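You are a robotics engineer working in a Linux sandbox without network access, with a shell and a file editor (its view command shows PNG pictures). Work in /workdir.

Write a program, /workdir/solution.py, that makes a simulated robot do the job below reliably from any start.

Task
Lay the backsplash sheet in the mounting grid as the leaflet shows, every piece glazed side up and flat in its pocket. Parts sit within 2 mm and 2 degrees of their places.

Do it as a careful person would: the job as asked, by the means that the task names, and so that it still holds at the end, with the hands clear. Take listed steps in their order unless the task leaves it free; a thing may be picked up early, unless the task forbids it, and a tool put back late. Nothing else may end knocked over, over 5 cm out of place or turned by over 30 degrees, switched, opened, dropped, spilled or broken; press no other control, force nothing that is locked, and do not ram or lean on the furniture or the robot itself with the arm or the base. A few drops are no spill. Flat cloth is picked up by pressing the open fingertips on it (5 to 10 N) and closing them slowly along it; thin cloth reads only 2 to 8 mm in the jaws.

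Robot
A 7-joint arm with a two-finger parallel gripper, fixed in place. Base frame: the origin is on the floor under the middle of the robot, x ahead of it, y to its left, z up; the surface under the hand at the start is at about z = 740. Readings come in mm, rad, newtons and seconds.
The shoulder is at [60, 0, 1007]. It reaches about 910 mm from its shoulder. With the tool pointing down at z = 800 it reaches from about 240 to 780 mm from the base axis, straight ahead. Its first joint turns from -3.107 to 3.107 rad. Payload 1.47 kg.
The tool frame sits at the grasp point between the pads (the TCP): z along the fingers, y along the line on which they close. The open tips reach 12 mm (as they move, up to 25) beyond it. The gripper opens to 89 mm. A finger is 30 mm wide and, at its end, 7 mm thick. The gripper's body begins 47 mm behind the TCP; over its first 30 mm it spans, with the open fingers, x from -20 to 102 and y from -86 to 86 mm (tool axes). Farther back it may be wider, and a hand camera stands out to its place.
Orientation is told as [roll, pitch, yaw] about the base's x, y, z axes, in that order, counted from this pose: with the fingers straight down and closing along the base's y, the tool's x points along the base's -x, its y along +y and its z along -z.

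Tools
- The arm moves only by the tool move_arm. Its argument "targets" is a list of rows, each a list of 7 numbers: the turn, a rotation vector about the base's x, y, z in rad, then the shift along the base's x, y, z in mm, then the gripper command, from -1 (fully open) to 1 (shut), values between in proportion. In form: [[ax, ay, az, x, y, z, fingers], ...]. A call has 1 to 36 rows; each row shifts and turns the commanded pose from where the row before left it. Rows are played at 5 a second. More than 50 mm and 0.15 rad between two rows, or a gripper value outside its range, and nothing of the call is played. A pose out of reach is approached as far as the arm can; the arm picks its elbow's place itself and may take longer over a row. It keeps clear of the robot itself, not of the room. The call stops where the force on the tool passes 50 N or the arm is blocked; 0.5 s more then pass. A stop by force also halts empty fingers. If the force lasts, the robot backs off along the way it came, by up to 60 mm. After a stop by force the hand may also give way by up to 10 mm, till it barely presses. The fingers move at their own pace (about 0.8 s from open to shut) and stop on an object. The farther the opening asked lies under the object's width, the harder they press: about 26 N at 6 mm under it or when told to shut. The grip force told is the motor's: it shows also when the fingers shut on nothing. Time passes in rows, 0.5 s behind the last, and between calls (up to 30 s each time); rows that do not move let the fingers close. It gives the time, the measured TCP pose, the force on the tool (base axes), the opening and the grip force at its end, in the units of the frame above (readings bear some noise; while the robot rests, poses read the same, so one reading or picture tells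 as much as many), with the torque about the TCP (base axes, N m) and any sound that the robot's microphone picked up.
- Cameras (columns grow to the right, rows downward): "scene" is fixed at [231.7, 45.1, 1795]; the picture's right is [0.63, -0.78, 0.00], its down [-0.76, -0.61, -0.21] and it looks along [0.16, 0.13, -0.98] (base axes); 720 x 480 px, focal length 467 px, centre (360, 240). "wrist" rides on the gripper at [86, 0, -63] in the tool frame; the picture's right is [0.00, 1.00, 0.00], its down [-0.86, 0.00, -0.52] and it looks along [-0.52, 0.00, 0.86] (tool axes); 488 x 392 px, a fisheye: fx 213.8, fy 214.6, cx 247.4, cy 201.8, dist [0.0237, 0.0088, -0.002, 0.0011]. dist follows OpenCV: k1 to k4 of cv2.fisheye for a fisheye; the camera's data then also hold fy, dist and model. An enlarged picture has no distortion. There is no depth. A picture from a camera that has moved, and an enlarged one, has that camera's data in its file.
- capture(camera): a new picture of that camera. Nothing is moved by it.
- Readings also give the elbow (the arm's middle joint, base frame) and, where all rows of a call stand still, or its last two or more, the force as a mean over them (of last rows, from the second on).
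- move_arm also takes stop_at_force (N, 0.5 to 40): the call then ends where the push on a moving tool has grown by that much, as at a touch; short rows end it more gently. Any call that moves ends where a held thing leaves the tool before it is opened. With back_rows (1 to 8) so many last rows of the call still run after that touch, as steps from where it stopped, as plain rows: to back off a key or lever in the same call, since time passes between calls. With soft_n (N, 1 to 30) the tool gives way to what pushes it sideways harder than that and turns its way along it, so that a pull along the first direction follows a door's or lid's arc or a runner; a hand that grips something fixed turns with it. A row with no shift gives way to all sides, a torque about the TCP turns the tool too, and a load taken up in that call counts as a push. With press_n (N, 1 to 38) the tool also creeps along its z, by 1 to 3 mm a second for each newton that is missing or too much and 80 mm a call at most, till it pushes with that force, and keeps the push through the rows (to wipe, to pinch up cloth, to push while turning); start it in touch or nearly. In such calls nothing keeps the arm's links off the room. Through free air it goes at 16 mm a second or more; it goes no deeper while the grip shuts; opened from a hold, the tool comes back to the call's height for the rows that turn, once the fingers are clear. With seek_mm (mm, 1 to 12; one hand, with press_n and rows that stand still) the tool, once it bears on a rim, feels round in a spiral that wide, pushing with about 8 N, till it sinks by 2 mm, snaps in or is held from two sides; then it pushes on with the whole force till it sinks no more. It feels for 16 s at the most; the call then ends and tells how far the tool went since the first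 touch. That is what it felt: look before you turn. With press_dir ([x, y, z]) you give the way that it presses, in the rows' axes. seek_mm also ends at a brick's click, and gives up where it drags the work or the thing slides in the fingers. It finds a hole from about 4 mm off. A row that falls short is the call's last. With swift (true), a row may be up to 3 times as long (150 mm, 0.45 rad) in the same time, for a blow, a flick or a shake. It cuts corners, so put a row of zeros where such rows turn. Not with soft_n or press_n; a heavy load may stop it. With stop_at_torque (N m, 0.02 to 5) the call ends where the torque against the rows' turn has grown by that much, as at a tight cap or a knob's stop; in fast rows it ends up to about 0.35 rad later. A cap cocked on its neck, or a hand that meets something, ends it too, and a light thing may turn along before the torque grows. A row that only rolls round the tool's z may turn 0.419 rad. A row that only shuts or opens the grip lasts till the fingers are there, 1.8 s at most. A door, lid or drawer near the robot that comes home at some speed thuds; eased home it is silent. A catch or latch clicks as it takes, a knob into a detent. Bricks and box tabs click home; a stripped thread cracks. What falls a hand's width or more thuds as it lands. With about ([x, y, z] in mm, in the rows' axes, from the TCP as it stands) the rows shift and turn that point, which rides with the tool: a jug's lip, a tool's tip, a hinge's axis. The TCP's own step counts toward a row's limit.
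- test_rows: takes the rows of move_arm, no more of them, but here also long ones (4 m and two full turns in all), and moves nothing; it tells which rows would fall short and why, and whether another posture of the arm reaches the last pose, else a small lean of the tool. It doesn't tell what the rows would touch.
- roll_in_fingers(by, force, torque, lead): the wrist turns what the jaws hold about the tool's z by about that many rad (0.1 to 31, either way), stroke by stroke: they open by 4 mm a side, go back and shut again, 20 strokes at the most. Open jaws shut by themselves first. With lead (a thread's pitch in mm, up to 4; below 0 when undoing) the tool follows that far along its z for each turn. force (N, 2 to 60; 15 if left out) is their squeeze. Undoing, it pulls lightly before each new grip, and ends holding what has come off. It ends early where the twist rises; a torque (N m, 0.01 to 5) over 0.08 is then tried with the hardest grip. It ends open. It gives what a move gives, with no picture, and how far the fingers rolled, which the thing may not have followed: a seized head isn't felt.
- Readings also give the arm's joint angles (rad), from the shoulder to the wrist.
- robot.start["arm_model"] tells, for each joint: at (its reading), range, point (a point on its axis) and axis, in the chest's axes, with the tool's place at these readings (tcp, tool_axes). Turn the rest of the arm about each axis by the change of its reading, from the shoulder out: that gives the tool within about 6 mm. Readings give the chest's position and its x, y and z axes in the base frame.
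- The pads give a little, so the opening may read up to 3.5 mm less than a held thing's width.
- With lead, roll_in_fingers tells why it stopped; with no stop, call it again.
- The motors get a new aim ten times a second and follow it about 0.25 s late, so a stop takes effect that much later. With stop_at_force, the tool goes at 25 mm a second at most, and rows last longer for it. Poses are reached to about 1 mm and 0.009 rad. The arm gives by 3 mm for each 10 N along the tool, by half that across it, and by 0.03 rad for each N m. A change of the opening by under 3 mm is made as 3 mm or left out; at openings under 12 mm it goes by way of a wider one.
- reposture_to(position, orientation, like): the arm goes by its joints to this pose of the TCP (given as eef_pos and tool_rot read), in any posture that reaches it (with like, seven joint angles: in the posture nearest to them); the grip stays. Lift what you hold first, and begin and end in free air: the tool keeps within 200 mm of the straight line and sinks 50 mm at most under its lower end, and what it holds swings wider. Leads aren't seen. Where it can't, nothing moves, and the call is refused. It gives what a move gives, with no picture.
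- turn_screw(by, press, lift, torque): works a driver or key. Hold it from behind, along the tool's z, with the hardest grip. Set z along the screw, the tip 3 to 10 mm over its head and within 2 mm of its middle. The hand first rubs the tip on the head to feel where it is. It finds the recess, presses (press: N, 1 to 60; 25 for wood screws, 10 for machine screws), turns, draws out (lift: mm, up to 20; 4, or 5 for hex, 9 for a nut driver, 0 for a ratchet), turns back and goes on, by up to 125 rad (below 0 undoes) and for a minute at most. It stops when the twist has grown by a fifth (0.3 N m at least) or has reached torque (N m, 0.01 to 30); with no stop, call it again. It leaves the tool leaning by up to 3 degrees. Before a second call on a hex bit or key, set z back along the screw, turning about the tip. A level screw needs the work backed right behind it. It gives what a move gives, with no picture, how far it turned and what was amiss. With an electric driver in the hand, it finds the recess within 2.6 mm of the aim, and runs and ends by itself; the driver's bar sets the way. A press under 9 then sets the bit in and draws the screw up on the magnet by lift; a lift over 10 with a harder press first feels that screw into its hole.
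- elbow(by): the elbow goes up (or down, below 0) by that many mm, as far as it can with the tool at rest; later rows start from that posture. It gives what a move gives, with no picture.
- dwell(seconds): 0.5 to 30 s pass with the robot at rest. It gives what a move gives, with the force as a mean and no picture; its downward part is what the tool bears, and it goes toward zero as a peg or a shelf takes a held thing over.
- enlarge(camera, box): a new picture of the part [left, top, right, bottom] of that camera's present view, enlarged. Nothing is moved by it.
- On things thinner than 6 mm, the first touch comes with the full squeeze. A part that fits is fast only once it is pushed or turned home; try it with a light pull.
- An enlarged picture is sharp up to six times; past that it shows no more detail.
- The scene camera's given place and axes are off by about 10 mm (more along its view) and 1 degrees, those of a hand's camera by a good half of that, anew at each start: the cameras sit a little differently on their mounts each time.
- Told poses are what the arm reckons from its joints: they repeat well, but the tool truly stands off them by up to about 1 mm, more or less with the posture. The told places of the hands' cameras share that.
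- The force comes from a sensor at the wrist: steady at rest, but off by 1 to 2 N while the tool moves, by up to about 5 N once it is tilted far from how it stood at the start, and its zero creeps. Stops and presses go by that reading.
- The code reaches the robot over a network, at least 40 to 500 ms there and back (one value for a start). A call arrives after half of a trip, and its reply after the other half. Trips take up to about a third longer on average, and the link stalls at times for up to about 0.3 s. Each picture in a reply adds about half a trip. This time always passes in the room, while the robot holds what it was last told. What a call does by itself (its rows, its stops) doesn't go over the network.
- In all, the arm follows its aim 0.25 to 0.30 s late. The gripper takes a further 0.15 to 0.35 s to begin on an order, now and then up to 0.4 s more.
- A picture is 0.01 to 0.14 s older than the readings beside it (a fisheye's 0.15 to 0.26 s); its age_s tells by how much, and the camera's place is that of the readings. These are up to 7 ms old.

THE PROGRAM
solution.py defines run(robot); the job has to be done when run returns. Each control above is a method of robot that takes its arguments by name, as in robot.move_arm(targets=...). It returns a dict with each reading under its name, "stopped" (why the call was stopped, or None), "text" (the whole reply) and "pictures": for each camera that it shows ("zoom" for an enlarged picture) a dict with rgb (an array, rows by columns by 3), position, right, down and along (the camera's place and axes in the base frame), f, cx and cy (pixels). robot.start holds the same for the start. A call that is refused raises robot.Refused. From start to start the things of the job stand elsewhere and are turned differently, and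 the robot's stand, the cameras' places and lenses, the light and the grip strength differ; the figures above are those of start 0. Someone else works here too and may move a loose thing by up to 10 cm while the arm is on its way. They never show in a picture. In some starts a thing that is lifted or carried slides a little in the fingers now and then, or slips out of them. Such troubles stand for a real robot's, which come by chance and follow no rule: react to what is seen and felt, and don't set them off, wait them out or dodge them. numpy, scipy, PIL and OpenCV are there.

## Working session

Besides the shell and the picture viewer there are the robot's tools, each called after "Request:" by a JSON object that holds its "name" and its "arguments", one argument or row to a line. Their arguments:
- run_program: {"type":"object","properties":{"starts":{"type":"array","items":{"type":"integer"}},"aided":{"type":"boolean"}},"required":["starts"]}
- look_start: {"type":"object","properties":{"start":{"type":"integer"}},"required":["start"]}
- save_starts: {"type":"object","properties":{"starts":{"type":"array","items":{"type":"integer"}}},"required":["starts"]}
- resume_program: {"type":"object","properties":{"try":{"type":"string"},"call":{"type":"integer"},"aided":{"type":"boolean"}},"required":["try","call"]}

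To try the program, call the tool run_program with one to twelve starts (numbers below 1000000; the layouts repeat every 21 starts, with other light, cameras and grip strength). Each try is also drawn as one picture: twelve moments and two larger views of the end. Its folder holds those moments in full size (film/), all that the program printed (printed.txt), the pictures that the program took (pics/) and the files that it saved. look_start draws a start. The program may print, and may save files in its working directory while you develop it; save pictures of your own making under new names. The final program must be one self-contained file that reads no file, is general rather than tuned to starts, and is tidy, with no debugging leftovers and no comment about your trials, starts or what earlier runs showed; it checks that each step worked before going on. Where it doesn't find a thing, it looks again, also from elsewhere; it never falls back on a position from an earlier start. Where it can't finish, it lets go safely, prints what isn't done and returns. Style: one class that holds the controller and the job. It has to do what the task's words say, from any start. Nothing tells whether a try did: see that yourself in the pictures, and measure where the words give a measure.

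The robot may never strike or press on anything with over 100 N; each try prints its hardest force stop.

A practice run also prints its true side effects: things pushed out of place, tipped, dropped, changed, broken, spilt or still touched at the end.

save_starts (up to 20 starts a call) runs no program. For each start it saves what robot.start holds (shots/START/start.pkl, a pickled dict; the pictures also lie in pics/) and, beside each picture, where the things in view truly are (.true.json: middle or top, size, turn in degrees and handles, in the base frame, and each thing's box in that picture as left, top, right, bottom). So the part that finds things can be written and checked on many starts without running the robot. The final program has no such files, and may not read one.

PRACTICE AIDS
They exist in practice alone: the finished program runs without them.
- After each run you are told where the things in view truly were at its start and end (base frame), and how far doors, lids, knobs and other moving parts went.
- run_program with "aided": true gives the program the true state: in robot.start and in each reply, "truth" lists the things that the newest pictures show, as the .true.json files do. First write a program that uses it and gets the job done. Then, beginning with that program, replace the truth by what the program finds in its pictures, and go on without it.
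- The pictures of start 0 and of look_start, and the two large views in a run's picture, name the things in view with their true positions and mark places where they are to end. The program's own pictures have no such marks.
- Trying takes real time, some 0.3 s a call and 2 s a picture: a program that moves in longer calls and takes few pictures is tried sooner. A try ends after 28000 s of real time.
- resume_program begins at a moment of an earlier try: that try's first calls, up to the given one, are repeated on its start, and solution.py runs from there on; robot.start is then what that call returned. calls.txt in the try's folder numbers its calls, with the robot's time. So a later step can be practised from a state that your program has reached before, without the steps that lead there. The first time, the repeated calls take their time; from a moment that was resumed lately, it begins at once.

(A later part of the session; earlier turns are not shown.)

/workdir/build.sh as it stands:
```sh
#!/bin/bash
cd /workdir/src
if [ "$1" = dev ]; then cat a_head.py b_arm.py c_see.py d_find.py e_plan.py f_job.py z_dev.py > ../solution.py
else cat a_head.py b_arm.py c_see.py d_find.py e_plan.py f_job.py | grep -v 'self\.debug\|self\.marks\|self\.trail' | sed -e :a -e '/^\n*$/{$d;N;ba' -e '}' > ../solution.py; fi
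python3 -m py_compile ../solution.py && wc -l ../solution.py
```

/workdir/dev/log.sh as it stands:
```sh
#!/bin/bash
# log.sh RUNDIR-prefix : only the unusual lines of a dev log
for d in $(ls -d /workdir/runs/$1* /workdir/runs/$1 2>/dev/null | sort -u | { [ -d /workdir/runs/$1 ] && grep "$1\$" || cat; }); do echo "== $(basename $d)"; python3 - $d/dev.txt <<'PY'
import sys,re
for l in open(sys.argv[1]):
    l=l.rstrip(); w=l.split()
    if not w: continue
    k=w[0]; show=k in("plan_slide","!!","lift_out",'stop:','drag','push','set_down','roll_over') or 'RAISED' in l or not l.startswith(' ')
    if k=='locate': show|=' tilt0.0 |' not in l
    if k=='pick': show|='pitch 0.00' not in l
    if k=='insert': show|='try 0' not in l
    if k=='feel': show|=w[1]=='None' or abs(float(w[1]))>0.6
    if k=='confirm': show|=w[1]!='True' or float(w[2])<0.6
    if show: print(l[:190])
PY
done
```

Request:
{"name": "run_program", "arguments": {
  "starts": [83,84,85,86,87,88,89,90,91,92,93,94]
}}

```text
start 83: the program ran to its end; ended at 519 s after 366 calls; force stops 0; side effects: none; picture: runs/055_start83/film.png
truly, at the start (base frame, mm): tile mounting grid middle [348.0, 436.0, 748.0], turned -45.0 degrees; herringbone tile middle [132.0, 476.0, 757.0], turned -154.0 degrees; herringbone tile middle [97.0, 555.0, 757.0], turned 48.0 degrees; herringbone tile middle [9.0, 625.0, 757.0], turned 161.0 degrees; herringbone tile middle [290.0, 635.0, 757.0], turned -148.0 degrees; herringbone tile middle [435.0, 261.0, 757.0], turned 45.0 degrees; herringbone tile middle [500.0, 212.0, 757.0], turned -123.0 degrees; accent tile middle [217.0, 714.0, 754.0], turned 143.0 degrees; accent tile middle [498.0, 353.0, 757.0], turned 141.0 degrees; accent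 tile middle [578.0, 299.0, 757.0], turned 170.0 degrees; accent tile middle [110.0, 750.0, 757.0], turned 68.0 degrees; pencil liner middle [571.0, 195.0, 760.0], turned 45.0 degrees; brass edge trim middle [654.0, 209.0, 758.0], turned 58.0 degrees; trim board middle [530.0, 236.0, 746.0], turned -45.0 degrees
truly, at the end (base frame, mm): tile mounting grid middle [348.0, 436.0, 748.0], turned -45.0 degrees; herringbone tile middle [320.0, 407.0, 757.0], turned -45.0 degrees; herringbone tile middle [356.0, 481.0, 757.0], turned 45.0 degrees; herringbone tile middle [246.0, 408.0, 757.0], turned 135.0 degrees; herringbone tile middle [356.0, 334.0, 757.0], turned -135.0 degrees; herringbone tile middle [393.0, 407.0, 757.0], turned 135.0 degrees; herringbone tile middle [283.0, 481.0, 757.0], turned -135.0 degrees; accent tile middle [302.0, 352.0, 757.0], turned 135.0 degrees; accent tile middle [337.0, 536.0, 757.0], turned 135.0 degrees; accent tile middle [411.0, 463.0, 757.0], turned -135.0 degrees; accent tile middle [448.0, 426.0, 757.0], turned 45.0 degrees; pencil liner middle [418.0, 507.0, 760.0], turned 135.0 degrees; brass edge trim middle [431.0, 519.0, 758.0], turned 135.0 degrees; trim board middle [530.0, 236.0, 746.0], turned -45.0 degrees; backsplash leaflet middle [626.0, 619.0, 873.0], turned -41.0 degrees; tile board middle [141.0, 604.0, 746.0], turned -42.0 degrees
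The sheet is laid.

start 84: the program ran to its end; ended at 513 s after 337 calls; force stops 0; side effects: none; picture: runs/055_start84/film.png
truly, at the start (base frame, mm): tile mounting grid middle [512.0, 152.0, 748.0], turned -87.0 degrees; herringbone tile middle [396.0, 350.0, 757.0], turned -10.0 degrees; herringbone tile middle [422.0, 429.0, 757.0], turned -4.0 degrees; herringbone tile middle [483.0, 536.0, 757.0], turned 106.0 degrees; herringbone tile middle [548.0, 340.0, 757.0], turned -4.0 degrees; herringbone tile middle [387.0, -56.0, 757.0], turned -5.0 degrees; herringbone tile middle [431.0, -122.0, 757.0], turned -5.0 degrees; accent tile middle [521.0, 418.0, 757.0], turned 114.0 degrees; accent tile middle [556.0, -53.0, 757.0], turned -5.0 degrees; accent tile middle [548.0, -133.0, 757.0], turned -5.0 degrees; accent tile middle [561.0, 500.0, 757.0], turned -4.0 degrees; pencil liner middle [475.0, -189.0, 760.0], turned -5.0 degrees; brass edge trim middle [471.0, -235.0, 758.0], turned -5.0 degrees; tile board middle [488.0, 425.0, 746.0], turned -94.0 degrees; backsplash leaflet middle [784.0, 261.0, 873.0], turned -86.0 degrees
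truly, at the end (base frame, mm): tile mounting grid middle [512.0, 152.0, 748.0], turned -87.0 degrees; herringbone tile middle [472.0, 150.0, 757.0], turned 93.0 degrees; herringbone tile middle [549.0, 180.0, 757.0], turned 3.0 degrees; herringbone tile middle [417.0, 200.0, 757.0], turned 93.0 degrees; herringbone tile middle [451.0, 71.0, 757.0], turned 3.0 degrees; herringbone tile middle [527.0, 101.0, 757.0], turned 93.0 degrees; herringbone tile middle [494.0, 229.0, 757.0], turned 3.0 degrees; accent tile middle [581.0, 78.0, 757.0], turned 93.0 degrees; accent tile middle [577.0, 130.0, 757.0], turned 4.0 degrees; accent tile middle [572.0, 233.0, 757.0], turned 3.0 degrees; accent tile middle [422.0, 122.0, 757.0], turned -87.0 degrees; pencil liner middle [612.0, 158.0, 760.0], turned 93.0 degrees; brass edge trim middle [630.0, 158.0, 758.0], turned 93.0 degrees; trim board middle [480.0, -132.0, 746.0], turned -95.0 degrees; backsplash leaflet middle [784.0, 261.0, 873.0], turned -86.0 degrees
The sheet is laid.

start 85: the program ran to its end; ended at 572 s after 408 calls; force stops 0; side effects: none; picture: runs/055_start85/film.png
truly, at the start (base frame, mm): tile mounting grid middle [424.0, 409.0, 748.0], turned -42.0 degrees; herringbone tile middle [222.0, 529.0, 757.0], turned 48.0 degrees; herringbone tile middle [163.0, 583.0, 757.0], turned 48.0 degrees; herringbone tile middle [46.0, 634.0, 757.0], turned -46.0 degrees; herringbone tile middle [344.0, 679.0, 757.0], turned 61.0 degrees; herringbone tile middle [509.0, 232.0, 757.0], turned 42.0 degrees; herringbone tile middle [563.0, 172.0, 757.0], turned 42.0 degrees; accent tile middle [283.0, 749.0, 753.0], turned -20.0 degrees; accent tile middle [637.0, 350.0,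 757.0], turned -101.0 degrees; accent tile middle [662.0, 267.0, 757.0], turned -133.0 degrees; accent tile middle [201.0, 707.0, 757.0], turned 17.0 degrees; pencil liner middle [642.0, 159.0, 760.0], turned 42.0 degrees; brass edge trim middle [641.0, 98.0, 758.0], turned -134.0 degrees; tile board middle [207.0, 632.0, 746.0], turned -42.0 degrees
truly, at the end (base frame, mm): tile mounting grid middle [424.0, 409.0, 748.0], turned -42.0 degrees; herringbone tile middle [397.0, 379.0, 757.0], turned -41.0 degrees; herringbone tile middle [356.0, 450.0, 757.0], turned 48.0 degrees; herringbone tile middle [324.0, 375.0, 757.0], turned -42.0 degrees; herringbone tile middle [438.0, 308.0, 757.0], turned 49.0 degrees; herringbone tile middle [471.0, 383.0, 757.0], turned -42.0 degrees; herringbone tile middle [430.0, 455.0, 757.0], turned 48.0 degrees; accent tile middle [382.0, 323.0, 757.0], turned -42.0 degrees; accent tile middle [485.0, 440.0, 757.0], turned -42.0 degrees; accent tile middle [408.0, 510.0, 757.0], turned -132.0 degrees; accent tile middle [524.0, 406.0, 757.0], turned -42.0 degrees; pencil liner middle [490.0, 484.0, 760.0], turned -41.0 degrees; brass edge trim middle [502.0, 497.0, 758.0], turned 139.0 degrees; trim board middle [603.0, 202.0, 746.0], turned -48.0 degrees
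Looking again: the cream piece has slipped out
Looking again: the cream piece has slipped out
The sheet is laid.

start 86: the program ran to its end; ended at 686 s after 392 calls; force stops 0; side effects: none; picture: runs/055_start86/film.png
truly, at the start (base frame, mm): tile mounting grid middle [418.0, 436.0, 748.0], turned -45.0 degrees; herringbone tile middle [219.0, 512.0, 757.0], turned 128.0 degrees; herringbone tile middle [161.0, 611.0, 757.0], turned 47.0 degrees; herringbone tile middle [61.0, 640.0, 755.0], turned 18.0 degrees; herringbone tile middle [334.0, 599.0, 757.0], turned 68.0 degrees; herringbone tile middle [505.0, 261.0, 757.0], turned 45.0 degrees; herringbone tile middle [562.0, 205.0, 757.0], turned 45.0 degrees; accent tile middle [270.0, 659.0, 757.0], turned 44.0 degrees; accent tile middle [620.0, 404.0, 755.0], turned 159.0 degrees; accent tile middle [645.0, 288.0, 757.0], turned 45.0 degrees; accent tile middle [257.0, 750.0, 757.0], turned -57.0 degrees; pencil liner middle [642.0, 195.0, 760.0], turned 45.0 degrees; brass edge trim middle [675.0, 163.0, 758.0], turned 45.0 degrees; trim board middle [601.0, 236.0, 746.0], turned -45.0 degrees
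truly, at the end (base frame, mm): tile mounting grid middle [418.0, 436.0, 748.0], turned -45.0 degrees; herringbone tile middle [390.0, 408.0, 757.0], turned 135.0 degrees; herringbone tile middle [427.0, 334.0, 757.0], turned 45.0 degrees; herringbone tile middle [317.0, 407.0, 757.0], turned 135.0 degrees; herringbone tile middle [427.0, 480.0, 757.0], turned 45.0 degrees; herringbone tile middle [464.0, 408.0, 757.0], turned -45.0 degrees; herringbone tile middle [354.0, 481.0, 757.0], turned 45.0 degrees; accent tile middle [519.0, 426.0, 757.0], turned 45.0 degrees; accent tile middle [482.0, 463.0, 757.0], turned 135.0 degrees; accent tile middle [409.0, 536.0, 757.0], turned 44.0 degrees; accent tile middle [372.0, 352.0, 757.0], turned -45.0 degrees; pencil liner middle [489.0, 506.0, 760.0], turned 135.0 degrees; brass edge trim middle [502.0, 519.0, 758.0], turned 135.0 degrees; trim board middle [601.0, 236.0, 746.0], turned -45.0 degrees; backsplash leaflet middle [661.0, 649.0, 873.0], turned -45.0 degrees; tile board middle [221.0, 611.0, 746.0], turned -46.0 degrees
Looking again: the cream piece isn't where it was seen
The sheet is laid.

start 87: the program ran to its end; ended at 575 s after 387 calls; force stops 0; side effects: none; picture: runs/055_start87/film.png
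truly, at the start (base frame, mm): tile mounting grid middle [491.0, 18.0, 748.0], turned -85.0 degrees; herringbone tile middle [439.0, 209.0, 757.0], turned -1.0 degrees; herringbone tile middle [412.0, 288.0, 757.0], turned 158.0 degrees; herringbone tile middle [390.0, 419.0, 756.0], turned -71.0 degrees; herringbone tile middle [571.0, 207.0, 757.0], turned -1.0 degrees; herringbone tile middle [442.0, -173.0, 757.0], turned 0.0 degrees; herringbone tile middle [597.0, -157.0, 757.0], turned 173.0 degrees; accent tile middle [574.0, 287.0, 757.0], turned -1.0 degrees; accent tile middle [630.0, -265.0, 753.0], turned -93.0 degrees; accent tile middle [560.0, -253.0, 757.0], turned 0.0 degrees; accent tile middle [535.0, 356.0, 757.0], turned -79.0 degrees; pencil liner middle [492.0, -316.0, 760.0], turned 0.0 degrees; brass edge trim middle [509.0, -394.0, 753.0], turned -8.0 degrees; trim board middle [492.0, -258.0, 746.0], turned -90.0 degrees
truly, at the end (base frame, mm): tile mounting grid middle [463.0, 29.0, 748.0], turned -86.0 degrees; herringbone tile middle [479.0, -23.0, 757.0], turned -85.0 degrees; herringbone tile middle [443.0, 105.0, 757.0], turned -175.0 degrees; herringbone tile middle [367.0, 73.0, 757.0], turned -86.0 degrees; herringbone tile middle [403.0, -54.0, 757.0], turned 4.0 degrees; herringbone tile middle [423.0, 26.0, 757.0], turned -86.0 degrees; herringbone tile middle [499.0, 58.0, 757.0], turned -175.0 degrees; accent tile middle [373.0, -4.0, 757.0], turned 4.0 degrees; accent tile middle [529.0, 8.0, 757.0], turned -86.0 degrees; accent tile middle [521.0, 112.0, 757.0], turned 4.0 degrees; accent tile middle [533.0, -44.0, 757.0], turned -86.0 degrees; pencil liner middle [563.0, 36.0, 760.0], turned -86.0 degrees; brass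 edge trim middle [581.0, 38.0, 758.0], turned -86.0 degrees; tile board middle [506.0, 288.0, 746.0], turned -91.0 degrees; trim board middle [492.0, -258.0, 746.0], turned -90.0 degrees; backsplash leaflet middle [771.0, 47.0, 873.0], turned -91.0 degrees
Looking again: the grid has been moved
Looking again: the jaws missed the trim piece
The sheet is laid.

start 88: the program ran to its end; ended at 553 s after 393 calls; force stops 0; side effects: none; picture: runs/055_start88/film.png
truly, at the start (base frame, mm): tile mounting grid middle [446.0, 407.0, 748.0], turned -42.0 degrees; herringbone tile middle [249.0, 497.0, 757.0], turned 43.0 degrees; herringbone tile middle [217.0, 587.0, 757.0], turned -147.0 degrees; herringbone tile middle [130.0, 523.0, 754.0], turned -34.0 degrees; herringbone tile middle [164.0, 659.0, 757.0], turned 63.0 degrees; herringbone tile middle [537.0, 198.0, 757.0], turned 49.0 degrees; herringbone tile middle [597.0, 146.0, 757.0], turned 49.0 degrees; accent tile middle [338.0, 677.0, 757.0], turned 104.0 degrees; accent tile middle [649.0, 351.0, 753.0], turned -31.0 degrees; accent tile middle [691.0, 280.0, 757.0], turned 123.0 degrees; accent tile middle [289.0, 745.0, 755.0], turned -82.0 degrees; pencil liner middle [678.0, 143.0, 760.0], turned 49.0 degrees; brass edge trim middle [713.0, 113.0, 758.0], turned 49.0 degrees; trim board middle [634.0, 181.0, 746.0], turned -41.0 degrees
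truly, at the end (base frame, mm): tile mounting grid middle [446.0, 407.0, 748.0], turned -42.0 degrees; herringbone tile middle [492.0, 380.0, 757.0], turned -42.0 degrees; herringbone tile middle [452.0, 453.0, 757.0], turned -132.0 degrees; herringbone tile middle [345.0, 374.0, 757.0], turned -42.0 degrees; herringbone tile middle [459.0, 306.0, 757.0], turned 48.0 degrees; herringbone tile middle [419.0, 377.0, 757.0], turned -42.0 degrees; herringbone tile middle [379.0, 449.0, 757.0], turned 48.0 degrees; accent tile middle [547.0, 403.0, 757.0], turned 48.0 degrees; accent tile middle [508.0, 437.0, 757.0], turned -42.0 degrees; accent tile middle [431.0, 507.0, 757.0], turned 138.0 degrees; accent tile middle [403.0, 321.0, 757.0], turned -132.0 degrees; pencil liner middle [513.0, 481.0, 760.0], turned -42.0 degrees; brass edge trim middle [525.0, 494.0, 758.0], turned -42.0 degrees; tile board middle [242.0, 601.0, 746.0], turned -47.0 degrees; trim board middle [634.0, 181.0, 746.0], turned -41.0 degrees; backsplash leaflet middle [741.0, 561.0, 873.0], turned -58.0 degrees
Looking again: the teal piece has slipped out
The sheet is laid.

start 89: the program ran to its end; ended at 548 s after 368 calls; force stops 0; side effects: none; picture: runs/055_start89/film.png
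truly, at the start (base frame, mm): tile mounting grid middle [385.0, 318.0, 748.0], turned -49.0 degrees; herringbone tile middle [208.0, 397.0, 757.0], turned 57.0 degrees; herringbone tile middle [137.0, 465.0, 757.0], turned 45.0 degrees; herringbone tile middle [18.0, 534.0, 755.0], turned -76.0 degrees; herringbone tile middle [287.0, 502.0, 757.0], turned 45.0 degrees; herringbone tile middle [484.0, 135.0, 757.0], turned 46.0 degrees; herringbone tile middle [541.0, 79.0, 757.0], turned 46.0 degrees; accent tile middle [211.0, 680.0, 754.0], turned -72.0 degrees; accent tile middle [598.0, 275.0, 755.0], turned -18.0 degrees; accent tile middle [667.0, 210.0, 755.0], turned 28.0 degrees; accent tile middle [247.0, 612.0, 757.0], turned 35.0 degrees; pencil liner middle [621.0, 71.0, 760.0], turned 46.0 degrees; brass edge trim middle [654.0, 39.0, 758.0], turned 46.0 degrees; tile board middle [184.0, 512.0, 746.0], turned -45.0 degrees
truly, at the end (base frame, mm): tile mounting grid middle [385.0, 318.0, 748.0], turned -49.0 degrees; herringbone tile middle [429.0, 287.0, 757.0], turned -49.0 degrees; herringbone tile middle [323.0, 367.0, 757.0], turned 41.0 degrees; herringbone tile middle [282.0, 296.0, 757.0], turned -49.0 degrees; herringbone tile middle [387.0, 216.0, 757.0], turned 41.0 degrees; herringbone tile middle [355.0, 291.0, 757.0], turned 131.0 degrees; herringbone tile middle [397.0, 362.0, 757.0], turned 41.0 degrees; accent tile middle [334.0, 238.0, 757.0], turned -138.0 degrees; accent tile middle [381.0, 419.0, 757.0], turned -48.0 degrees; accent tile middle [450.0, 341.0, 757.0], turned 41.0 degrees; accent tile middle [485.0, 302.0, 757.0], turned 42.0 degrees; pencil liner middle [460.0, 384.0, 760.0], turned 132.0 degrees; brass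 edge trim middle [474.0, 396.0, 758.0], turned 131.0 degrees; trim board middle [579.0, 111.0, 746.0], turned -44.0 degrees
truly, parts that move: kettle switch turns from 0 (shut) to 14 (open) degrees: 0 at the start, 0 to 0 on the way, 0 at the end
The sheet is laid.

start 90: the program ran to its end; ended at 504 s after 371 calls; force stops 0; side effects: none; picture: runs/055_start90/film.png
truly, at the start (base frame, mm): tile mounting grid middle [345.0, 367.0, 748.0], turned -47.0 degrees; herringbone tile middle [187.0, 477.0, 757.0], turned -146.0 degrees; herringbone tile middle [101.0, 514.0, 757.0], turned 41.0 degrees; herringbone tile middle [33.0, 616.0, 757.0], turned -55.0 degrees; herringbone tile middle [277.0, 577.0, 757.0], turned 42.0 degrees; herringbone tile middle [435.0, 204.0, 757.0], turned 41.0 degrees; herringbone tile middle [479.0, 128.0, 757.0], turned 41.0 degrees; accent tile middle [188.0, 588.0, 757.0], turned -45.0 degrees; accent tile middle [554.0, 327.0, 757.0], turned -53.0 degrees; accent tile middle [577.0, 221.0, 757.0], turned 41.0 degrees; accent tile middle [148.0, 737.0, 753.0], turned -100.0 degrees; pencil liner middle [567.0, 129.0, 760.0], turned 41.0 degrees; brass edge trim middle [581.0, 47.0, 756.0], turned -125.0 degrees; trim board middle [529.0, 173.0, 746.0], turned -49.0 degrees
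truly, at the end (base frame, mm): tile mounting grid middle [345.0, 367.0, 748.0], turned -47.0 degrees; herringbone tile middle [316.0, 340.0, 757.0], turned -47.0 degrees; herringbone tile middle [282.0, 414.0, 757.0], turned 43.0 degrees; herringbone tile middle [242.0, 342.0, 757.0], turned -47.0 degrees; herringbone tile middle [350.0, 265.0, 757.0], turned 43.0 degrees; herringbone tile middle [389.0, 337.0, 757.0], turned 133.0 degrees; herringbone tile middle [356.0, 411.0, 757.0], turned 43.0 degrees; accent tile middle [446.0, 353.0, 757.0], turned -48.0 degrees; accent tile middle [410.0, 392.0, 757.0], turned -47.0 degrees; accent tile middle [339.0, 467.0, 757.0], turned 42.0 degrees; accent tile middle [296.0, 286.0, 757.0], turned -137.0 degrees; pencil liner middle [419.0, 435.0, 760.0], turned 133.0 degrees; brass edge trim middle [432.0, 447.0, 758.0], turned -47.0 degrees; trim board middle [529.0, 173.0, 746.0], turned -49.0 degrees; backsplash leaflet middle [504.0, 616.0, 873.0], turned -46.0 degrees
truly, parts that move: kettle switch turns from 0 (shut) to 14 (open) degrees: 0 at the start, 0 to 0 on the way, 0 at the end
The sheet is laid.

start 91: the program ran to its end; ended at 577 s after 397 calls; force stops 0; side effects: none; picture: runs/055_start91/film.png
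truly, at the start (base frame, mm): tile mounting grid middle [348.0, 436.0, 748.0], turned -45.0 degrees; herringbone tile middle [138.0, 516.0, 757.0], turned 46.0 degrees; herringbone tile middle [65.0, 560.0, 757.0], turned 54.0 degrees; herringbone tile middle [2.0, 658.0, 757.0], turned -35.0 degrees; herringbone tile middle [229.0, 611.0, 757.0], turned 46.0 degrees; herringbone tile middle [445.0, 239.0, 757.0], turned 49.0 degrees; herringbone tile middle [506.0, 187.0, 757.0], turned 49.0 degrees; accent tile middle [141.0, 627.0, 757.0], turned 97.0 degrees; accent tile middle [521.0, 328.0, 757.0], turned 49.0 degrees; accent tile middle [582.0, 276.0, 757.0], turned 49.0 degrees; accent tile middle [144.0, 797.0, 753.0], turned -30.0 degrees; pencil liner middle [586.0, 184.0, 760.0], turned 49.0 degrees; brass edge trim middle [612.0, 356.0, 746.0], turned -45.0 degrees; tile board middle [126.0, 619.0, 746.0], turned -44.0 degrees
truly, at the end (base frame, mm): tile mounting grid middle [348.0, 436.0, 748.0], turned -45.0 degrees; herringbone tile middle [319.0, 408.0, 757.0], turned 135.0 degrees; herringbone tile middle [356.0, 482.0, 757.0], turned 45.0 degrees; herringbone tile middle [246.0, 407.0, 757.0], turned -45.0 degrees; herringbone tile middle [356.0, 334.0, 757.0], turned 45.0 degrees; herringbone tile middle [393.0, 408.0, 757.0], turned 135.0 degrees; herringbone tile middle [283.0, 481.0, 757.0], turned 45.0 degrees; accent tile middle [448.0, 426.0, 757.0], turned 46.0 degrees; accent tile middle [412.0, 462.0, 757.0], turned 135.0 degrees; accent tile middle [338.0, 536.0, 757.0], turned 45.0 degrees; accent tile middle [301.0, 353.0, 757.0], turned -45.0 degrees; pencil liner middle [419.0, 506.0, 760.0], turned 135.0 degrees; brass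 edge trim middle [431.0, 520.0, 758.0], turned 135.0 degrees; trim board middle [542.0, 221.0, 746.0], turned -41.0 degrees; backsplash leaflet middle [533.0, 655.0, 873.0], turned -36.0 degrees
Looking again: the teal piece has slipped out
Looking again: the red piece isn't where it was seen
Looking again: the red piece has slipped out
The sheet is laid.

start 92: the program ran to its end; ended at 676 s after 390 calls; force stops 0; side effects: none; picture: runs/055_start92/film.png
truly, at the start (base frame, mm): tile mounting grid middle [454.0, 330.0, 748.0], turned -45.0 degrees; herringbone tile middle [261.0, 359.0, 757.0], turned -136.0 degrees; herringbone tile middle [208.0, 465.0, 757.0], turned 45.0 degrees; herringbone tile middle [271.0, 691.0, 754.0], turned -21.0 degrees; herringbone tile middle [396.0, 559.0, 755.0], turned -1.0 degrees; herringbone tile middle [541.0, 155.0, 757.0], turned 45.0 degrees; herringbone tile middle [597.0, 99.0, 757.0], turned 45.0 degrees; accent tile middle [182.0, 531.0, 757.0], turned 35.0 degrees; accent tile middle [651.0, 296.0, 757.0], turned -64.0 degrees; accent tile middle [681.0, 182.0, 757.0], turned 45.0 degrees; accent tile middle [212.0, 611.0, 757.0], turned 40.0 degrees; pencil liner middle [677.0, 89.0, 760.0], turned 45.0 degrees; brass edge trim middle [710.0, 57.0, 758.0], turned 45.0 degrees; trim board middle [636.0, 130.0, 746.0], turned -45.0 degrees
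truly, at the end (base frame, mm): tile mounting grid middle [454.0, 330.0, 748.0], turned -45.0 degrees; herringbone tile middle [499.0, 301.0, 757.0], turned 135.0 degrees; herringbone tile middle [388.0, 375.0, 757.0], turned 45.0 degrees; herringbone tile middle [352.0, 301.0, 757.0], turned -45.0 degrees; herringbone tile middle [462.0, 228.0, 757.0], turned 45.0 degrees; herringbone tile middle [426.0, 302.0, 757.0], turned -45.0 degrees; herringbone tile middle [462.0, 375.0, 757.0], turned 45.0 degrees; accent tile middle [408.0, 246.0, 757.0], turned 45.0 degrees; accent tile middle [518.0, 357.0, 757.0], turned -45.0 degrees; accent tile middle [444.0, 430.0, 757.0], turned 45.0 degrees; accent tile middle [555.0, 320.0, 757.0], turned 45.0 degrees; pencil liner middle [525.0, 401.0, 760.0], turned -45.0 degrees; brass edge trim middle [537.0, 413.0, 758.0], turned -45.0 degrees; trim board middle [636.0, 130.0, 746.0], turned -45.0 degrees; tile board middle [254.0, 512.0, 746.0], turned -45.0 degrees; backsplash leaflet middle [633.0, 599.0, 873.0], turned -41.0 degrees
Looking again: the cream piece has slipped out
The sheet is laid.

start 93: the program ran to its end; ended at 574 s after 383 calls; force stops 0; side effects: none; picture: runs/055_start93/film.png
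truly, at the start (base frame, mm): tile mounting grid middle [348.0, 435.0, 748.0], turned -45.0 degrees; herringbone tile middle [-1.0, 655.0, 757.0], turned -161.0 degrees; herringbone tile middle [66.0, 581.0, 757.0], turned 43.0 degrees; herringbone tile middle [147.0, 809.0, 752.0], turned -14.0 degrees; herringbone tile middle [223.0, 708.0, 754.0], turned -66.0 degrees; herringbone tile middle [411.0, 245.0, 757.0], turned 46.0 degrees; herringbone tile middle [468.0, 190.0, 757.0], turned 46.0 degrees; accent tile middle [137.0, 652.0, 757.0], turned -70.0 degrees; accent tile middle [493.0, 330.0, 757.0], turned 46.0 degrees; accent tile middle [567.0, 293.0, 757.0], turned 177.0 degrees; accent tile middle [199.0, 599.0, 757.0], turned 57.0 degrees; pencil liner middle [548.0, 182.0, 760.0], turned 46.0 degrees; brass edge trim middle [581.0, 150.0, 758.0], turned 46.0 degrees; tile board middle [115.0, 626.0, 746.0], turned -47.0 degrees
truly, at the end (base frame, mm): tile mounting grid middle [348.0, 435.0, 748.0], turned -45.0 degrees; herringbone tile middle [320.0, 407.0, 757.0], turned -45.0 degrees; herringbone tile middle [356.0, 480.0, 757.0], turned 45.0 degrees; herringbone tile middle [246.0, 406.0, 757.0], turned -44.0 degrees; herringbone tile middle [357.0, 334.0, 757.0], turned -134.0 degrees; herringbone tile middle [393.0, 407.0, 757.0], turned 135.0 degrees; herringbone tile middle [283.0, 479.0, 757.0], turned 45.0 degrees; accent tile middle [302.0, 351.0, 757.0], turned -135.0 degrees; accent tile middle [337.0, 535.0, 757.0], turned 45.0 degrees; accent tile middle [412.0, 462.0, 757.0], turned -135.0 degrees; accent tile middle [448.0, 426.0, 757.0], turned 45.0 degrees; pencil liner middle [419.0, 506.0, 760.0], turned 135.0 degrees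; brass edge trim middle [431.0, 519.0, 758.0], turned 135.0 degrees; trim board middle [507.0, 222.0, 746.0], turned -44.0 degrees; backsplash leaflet middle [523.0, 634.0, 873.0], turned -46.0 degrees
The sheet is laid.

start 94: the program ran to its end; ended at 554 s after 374 calls; force stops 0; side effects: none; picture: runs/055_start94/film.png
truly, at the start (base frame, mm): tile mounting grid middle [561.0, 140.0, 748.0], turned -87.0 degrees; herringbone tile middle [476.0, 352.0, 757.0], turned 0.0 degrees; herringbone tile middle [508.0, 454.0, 757.0], turned 167.0 degrees; herringbone tile middle [513.0, 566.0, 755.0], turned -122.0 degrees; herringbone tile middle [608.0, 352.0, 757.0], turned 0.0 degrees; herringbone tile middle [477.0, -56.0, 757.0], turned 2.0 degrees; herringbone tile middle [480.0, -136.0, 757.0], turned 2.0 degrees; accent tile middle [610.0, 432.0, 757.0], turned 0.0 degrees; accent tile middle [664.0, -85.0, 753.0], turned -178.0 degrees; accent tile middle [578.0, -64.0, 757.0], turned -37.0 degrees; accent tile middle [412.0, 542.0, 755.0], turned 148.0 degrees; pencil liner middle [531.0, -197.0, 760.0], turned 2.0 degrees; brass edge trim middle [532.0, -243.0, 758.0], turned 2.0 degrees; trim board middle [530.0, -139.0, 746.0], turned -88.0 degrees
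truly, at the end (base frame, mm): tile mounting grid middle [561.0, 140.0, 748.0], turned -87.0 degrees; herringbone tile middle [521.0, 138.0, 757.0], turned 93.0 degrees; herringbone tile middle [597.0, 168.0, 757.0], turned -177.0 degrees; herringbone tile middle [466.0, 187.0, 757.0], turned -86.0 degrees; herringbone tile middle [499.0, 58.0, 757.0], turned 4.0 degrees; herringbone tile middle [575.0, 89.0, 757.0], turned 93.0 degrees; herringbone tile middle [543.0, 216.0, 757.0], turned 3.0 degrees; accent tile middle [629.0, 65.0, 757.0], turned 3.0 degrees; accent tile middle [626.0, 117.0, 757.0], turned -87.0 degrees; accent tile middle [621.0, 221.0, 757.0], turned 3.0 degrees; accent tile middle [470.0, 109.0, 757.0], turned 93.0 degrees; pencil liner middle [661.0, 146.0, 760.0], turned 93.0 degrees; brass edge trim middle [678.0, 147.0, 758.0], turned 93.0 degrees; trim board middle [530.0, -139.0, 746.0], turned -88.0 degrees; backsplash leaflet middle [860.0, 122.0, 873.0], turned -94.0 degrees
truly, parts that move: kettle switch turns from 0 (shut) to 14 (open) degrees: 0 at the start, 0 to 0 on the way, 0 at the end
The sheet is laid.
```

```bash
cd /workdir; ./build.sh; dev/log.sh 055 | cut -c1-140 | grep -v "^   locate\|plan_slide" | head -120
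```

```text
1715 ../solution.py
== 055_start83
   drag [ -3.36 -55.9    0.  ] #86
   feel -4.78 #96
   drag [-20.29 -24.75   0.  ] #96
!! The sheet is laid.
== 055_start84
!! The sheet is laid.
== 055_start85
   insert RAISED the cream piece has slipped out [229.2  550.95 802.2 ] #53
!! Looking again: the cream piece has slipped out
   feel -9.90 #73
   drag [-12.81 -29.32  -0.  ] #73
   insert RAISED the cream piece has slipped out [493.1  379.85 796.8 ] #76
!! Looking again: the cream piece has slipped out
   feel -3.26 #112
   drag [-32.04 -73.3    0.  ] #112
!! The sheet is laid.
== 055_start86
   verify RAISED the cream piece isn't where it was seen [160.57 609.15 800.9 ] #68
!! Looking again: the cream piece isn't where it was seen
   feel -4.14 #88
   drag [-23.97  -1.23   0.  ] #88
   drag [-18.69 -69.53   0.  ] #103
!! The sheet is laid.
== 055_start87
   learn_bench RAISED the grid has been moved [498.2  50.  811.4] #9
!! Looking again: the grid has been moved
   grasp RAISED the jaws missed the trim piece [ 510.55 -396.99  780.3 ] #24
   pick RAISED the jaws missed the trim piece [ 510.55 -396.99  780.3 ] #24
!! Looking again: the jaws missed the trim piece
   pick [-33.48   0.    22.35] pitch 8.02 open 12.50 15.80 [-30.24  -0.16  26.93] #32
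   pick [ 1.6  0.  20.7] pitch 4.01 open 48.00 20.70 [-1.18  0.26 21.07] #101
!! The sheet is laid.
== 055_start88
   insert RAISED the teal piece has slipped out [527.71 233.66 798.  ] #32
!! Looking again: the teal piece has slipped out
   drag [-17.82 -16.08   0.  ] #89
   pick [-0.  -1.6 20.7] pitch 4.01 open 48.00 27.50 [-0.19 -0.04 21.2 ] #99
   feel -5.61 #106
   drag [-32.64 -73.04   0.  ] #106
!! The sheet is laid.
== 055_start89
   pick [-11.2   0.   20.7] pitch 4.01 open 48.00 27.40 [ 9.88 -0.16 21.53] #87
   drag [-19.55 -13.93   0.  ] #101
!! The sheet is laid.
== 055_start90
   pick [ 1.74 -0.   23.7 ] pitch 4.01 open 12.80 15.00 [-0.64 -0.19 23.79] #16
   insert [-0.13 -0.11 -9.21  0.11  0.1   0.21] False 8.68 try 1 #66
   feel -1.88 #98
   drag [-11.74 -38.24   0.  ] #98
   insert [-0.08 -0.2  -8.4   0.11  0.22  0.01] False 8.20 try 1 #107
!! The sheet is laid.
== 055_start91
   insert RAISED the teal piece has slipped out [393.47 408.98 787.  ] #35
!! Looking again: the teal piece has slipped out
   verify RAISED the red piece isn't where it was seen [521.77 330.58 801.5 ] #79
!! Looking again: the red piece isn't where it was seen
   insert RAISED the red piece has slipped out [430.97 377.18 803.5 ] #85
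!! Looking again: the red piece has slipped out
   feel -2.78 #114
   drag [ -26.75 -100.5     0.  ] #114
!! The sheet is laid.
== 055_start92
   feel -2.68 #46
   drag [-18.61 -15.15   0.  ] #46
   insert RAISED the cream piece has slipped out [537.11 216.62 803.5 ] #63
!! Looking again: the cream piece has slipped out
   feel -5.62 #92
   drag [-15.81   2.49   0.  ] #92
!! The sheet is laid.
== 055_start93
   feel -2.10 #46
   drag [ -84.74 -106.37    0.  ] #46
   drag [-10.72 -21.47   0.  ] #70
   feel 4.00 #104
   push [-5.18 -5.26 -0.  ] [ 2.38  3.83 19.6 ] #106
!! The sheet is laid.
== 055_start94
   feel -4.73 #46
   drag [ -8.47 -22.46   0.  ] #46
!! The sheet is laid.
```

```bash
cd /workdir; wc -l solution.py; awk 'length>100' solution.py | head; python3 -m pyflakes solution.py 2>&1 | head; grep -n -i -E "debug|trial|start [0-9]|run [0-9]|open\(|truth|save|imwrite" solution.py | head -20; cp solution.py tmp/solution_clean_before056.py
```

```text
1715 solution.py
python3.13: No module named pyflakes
```

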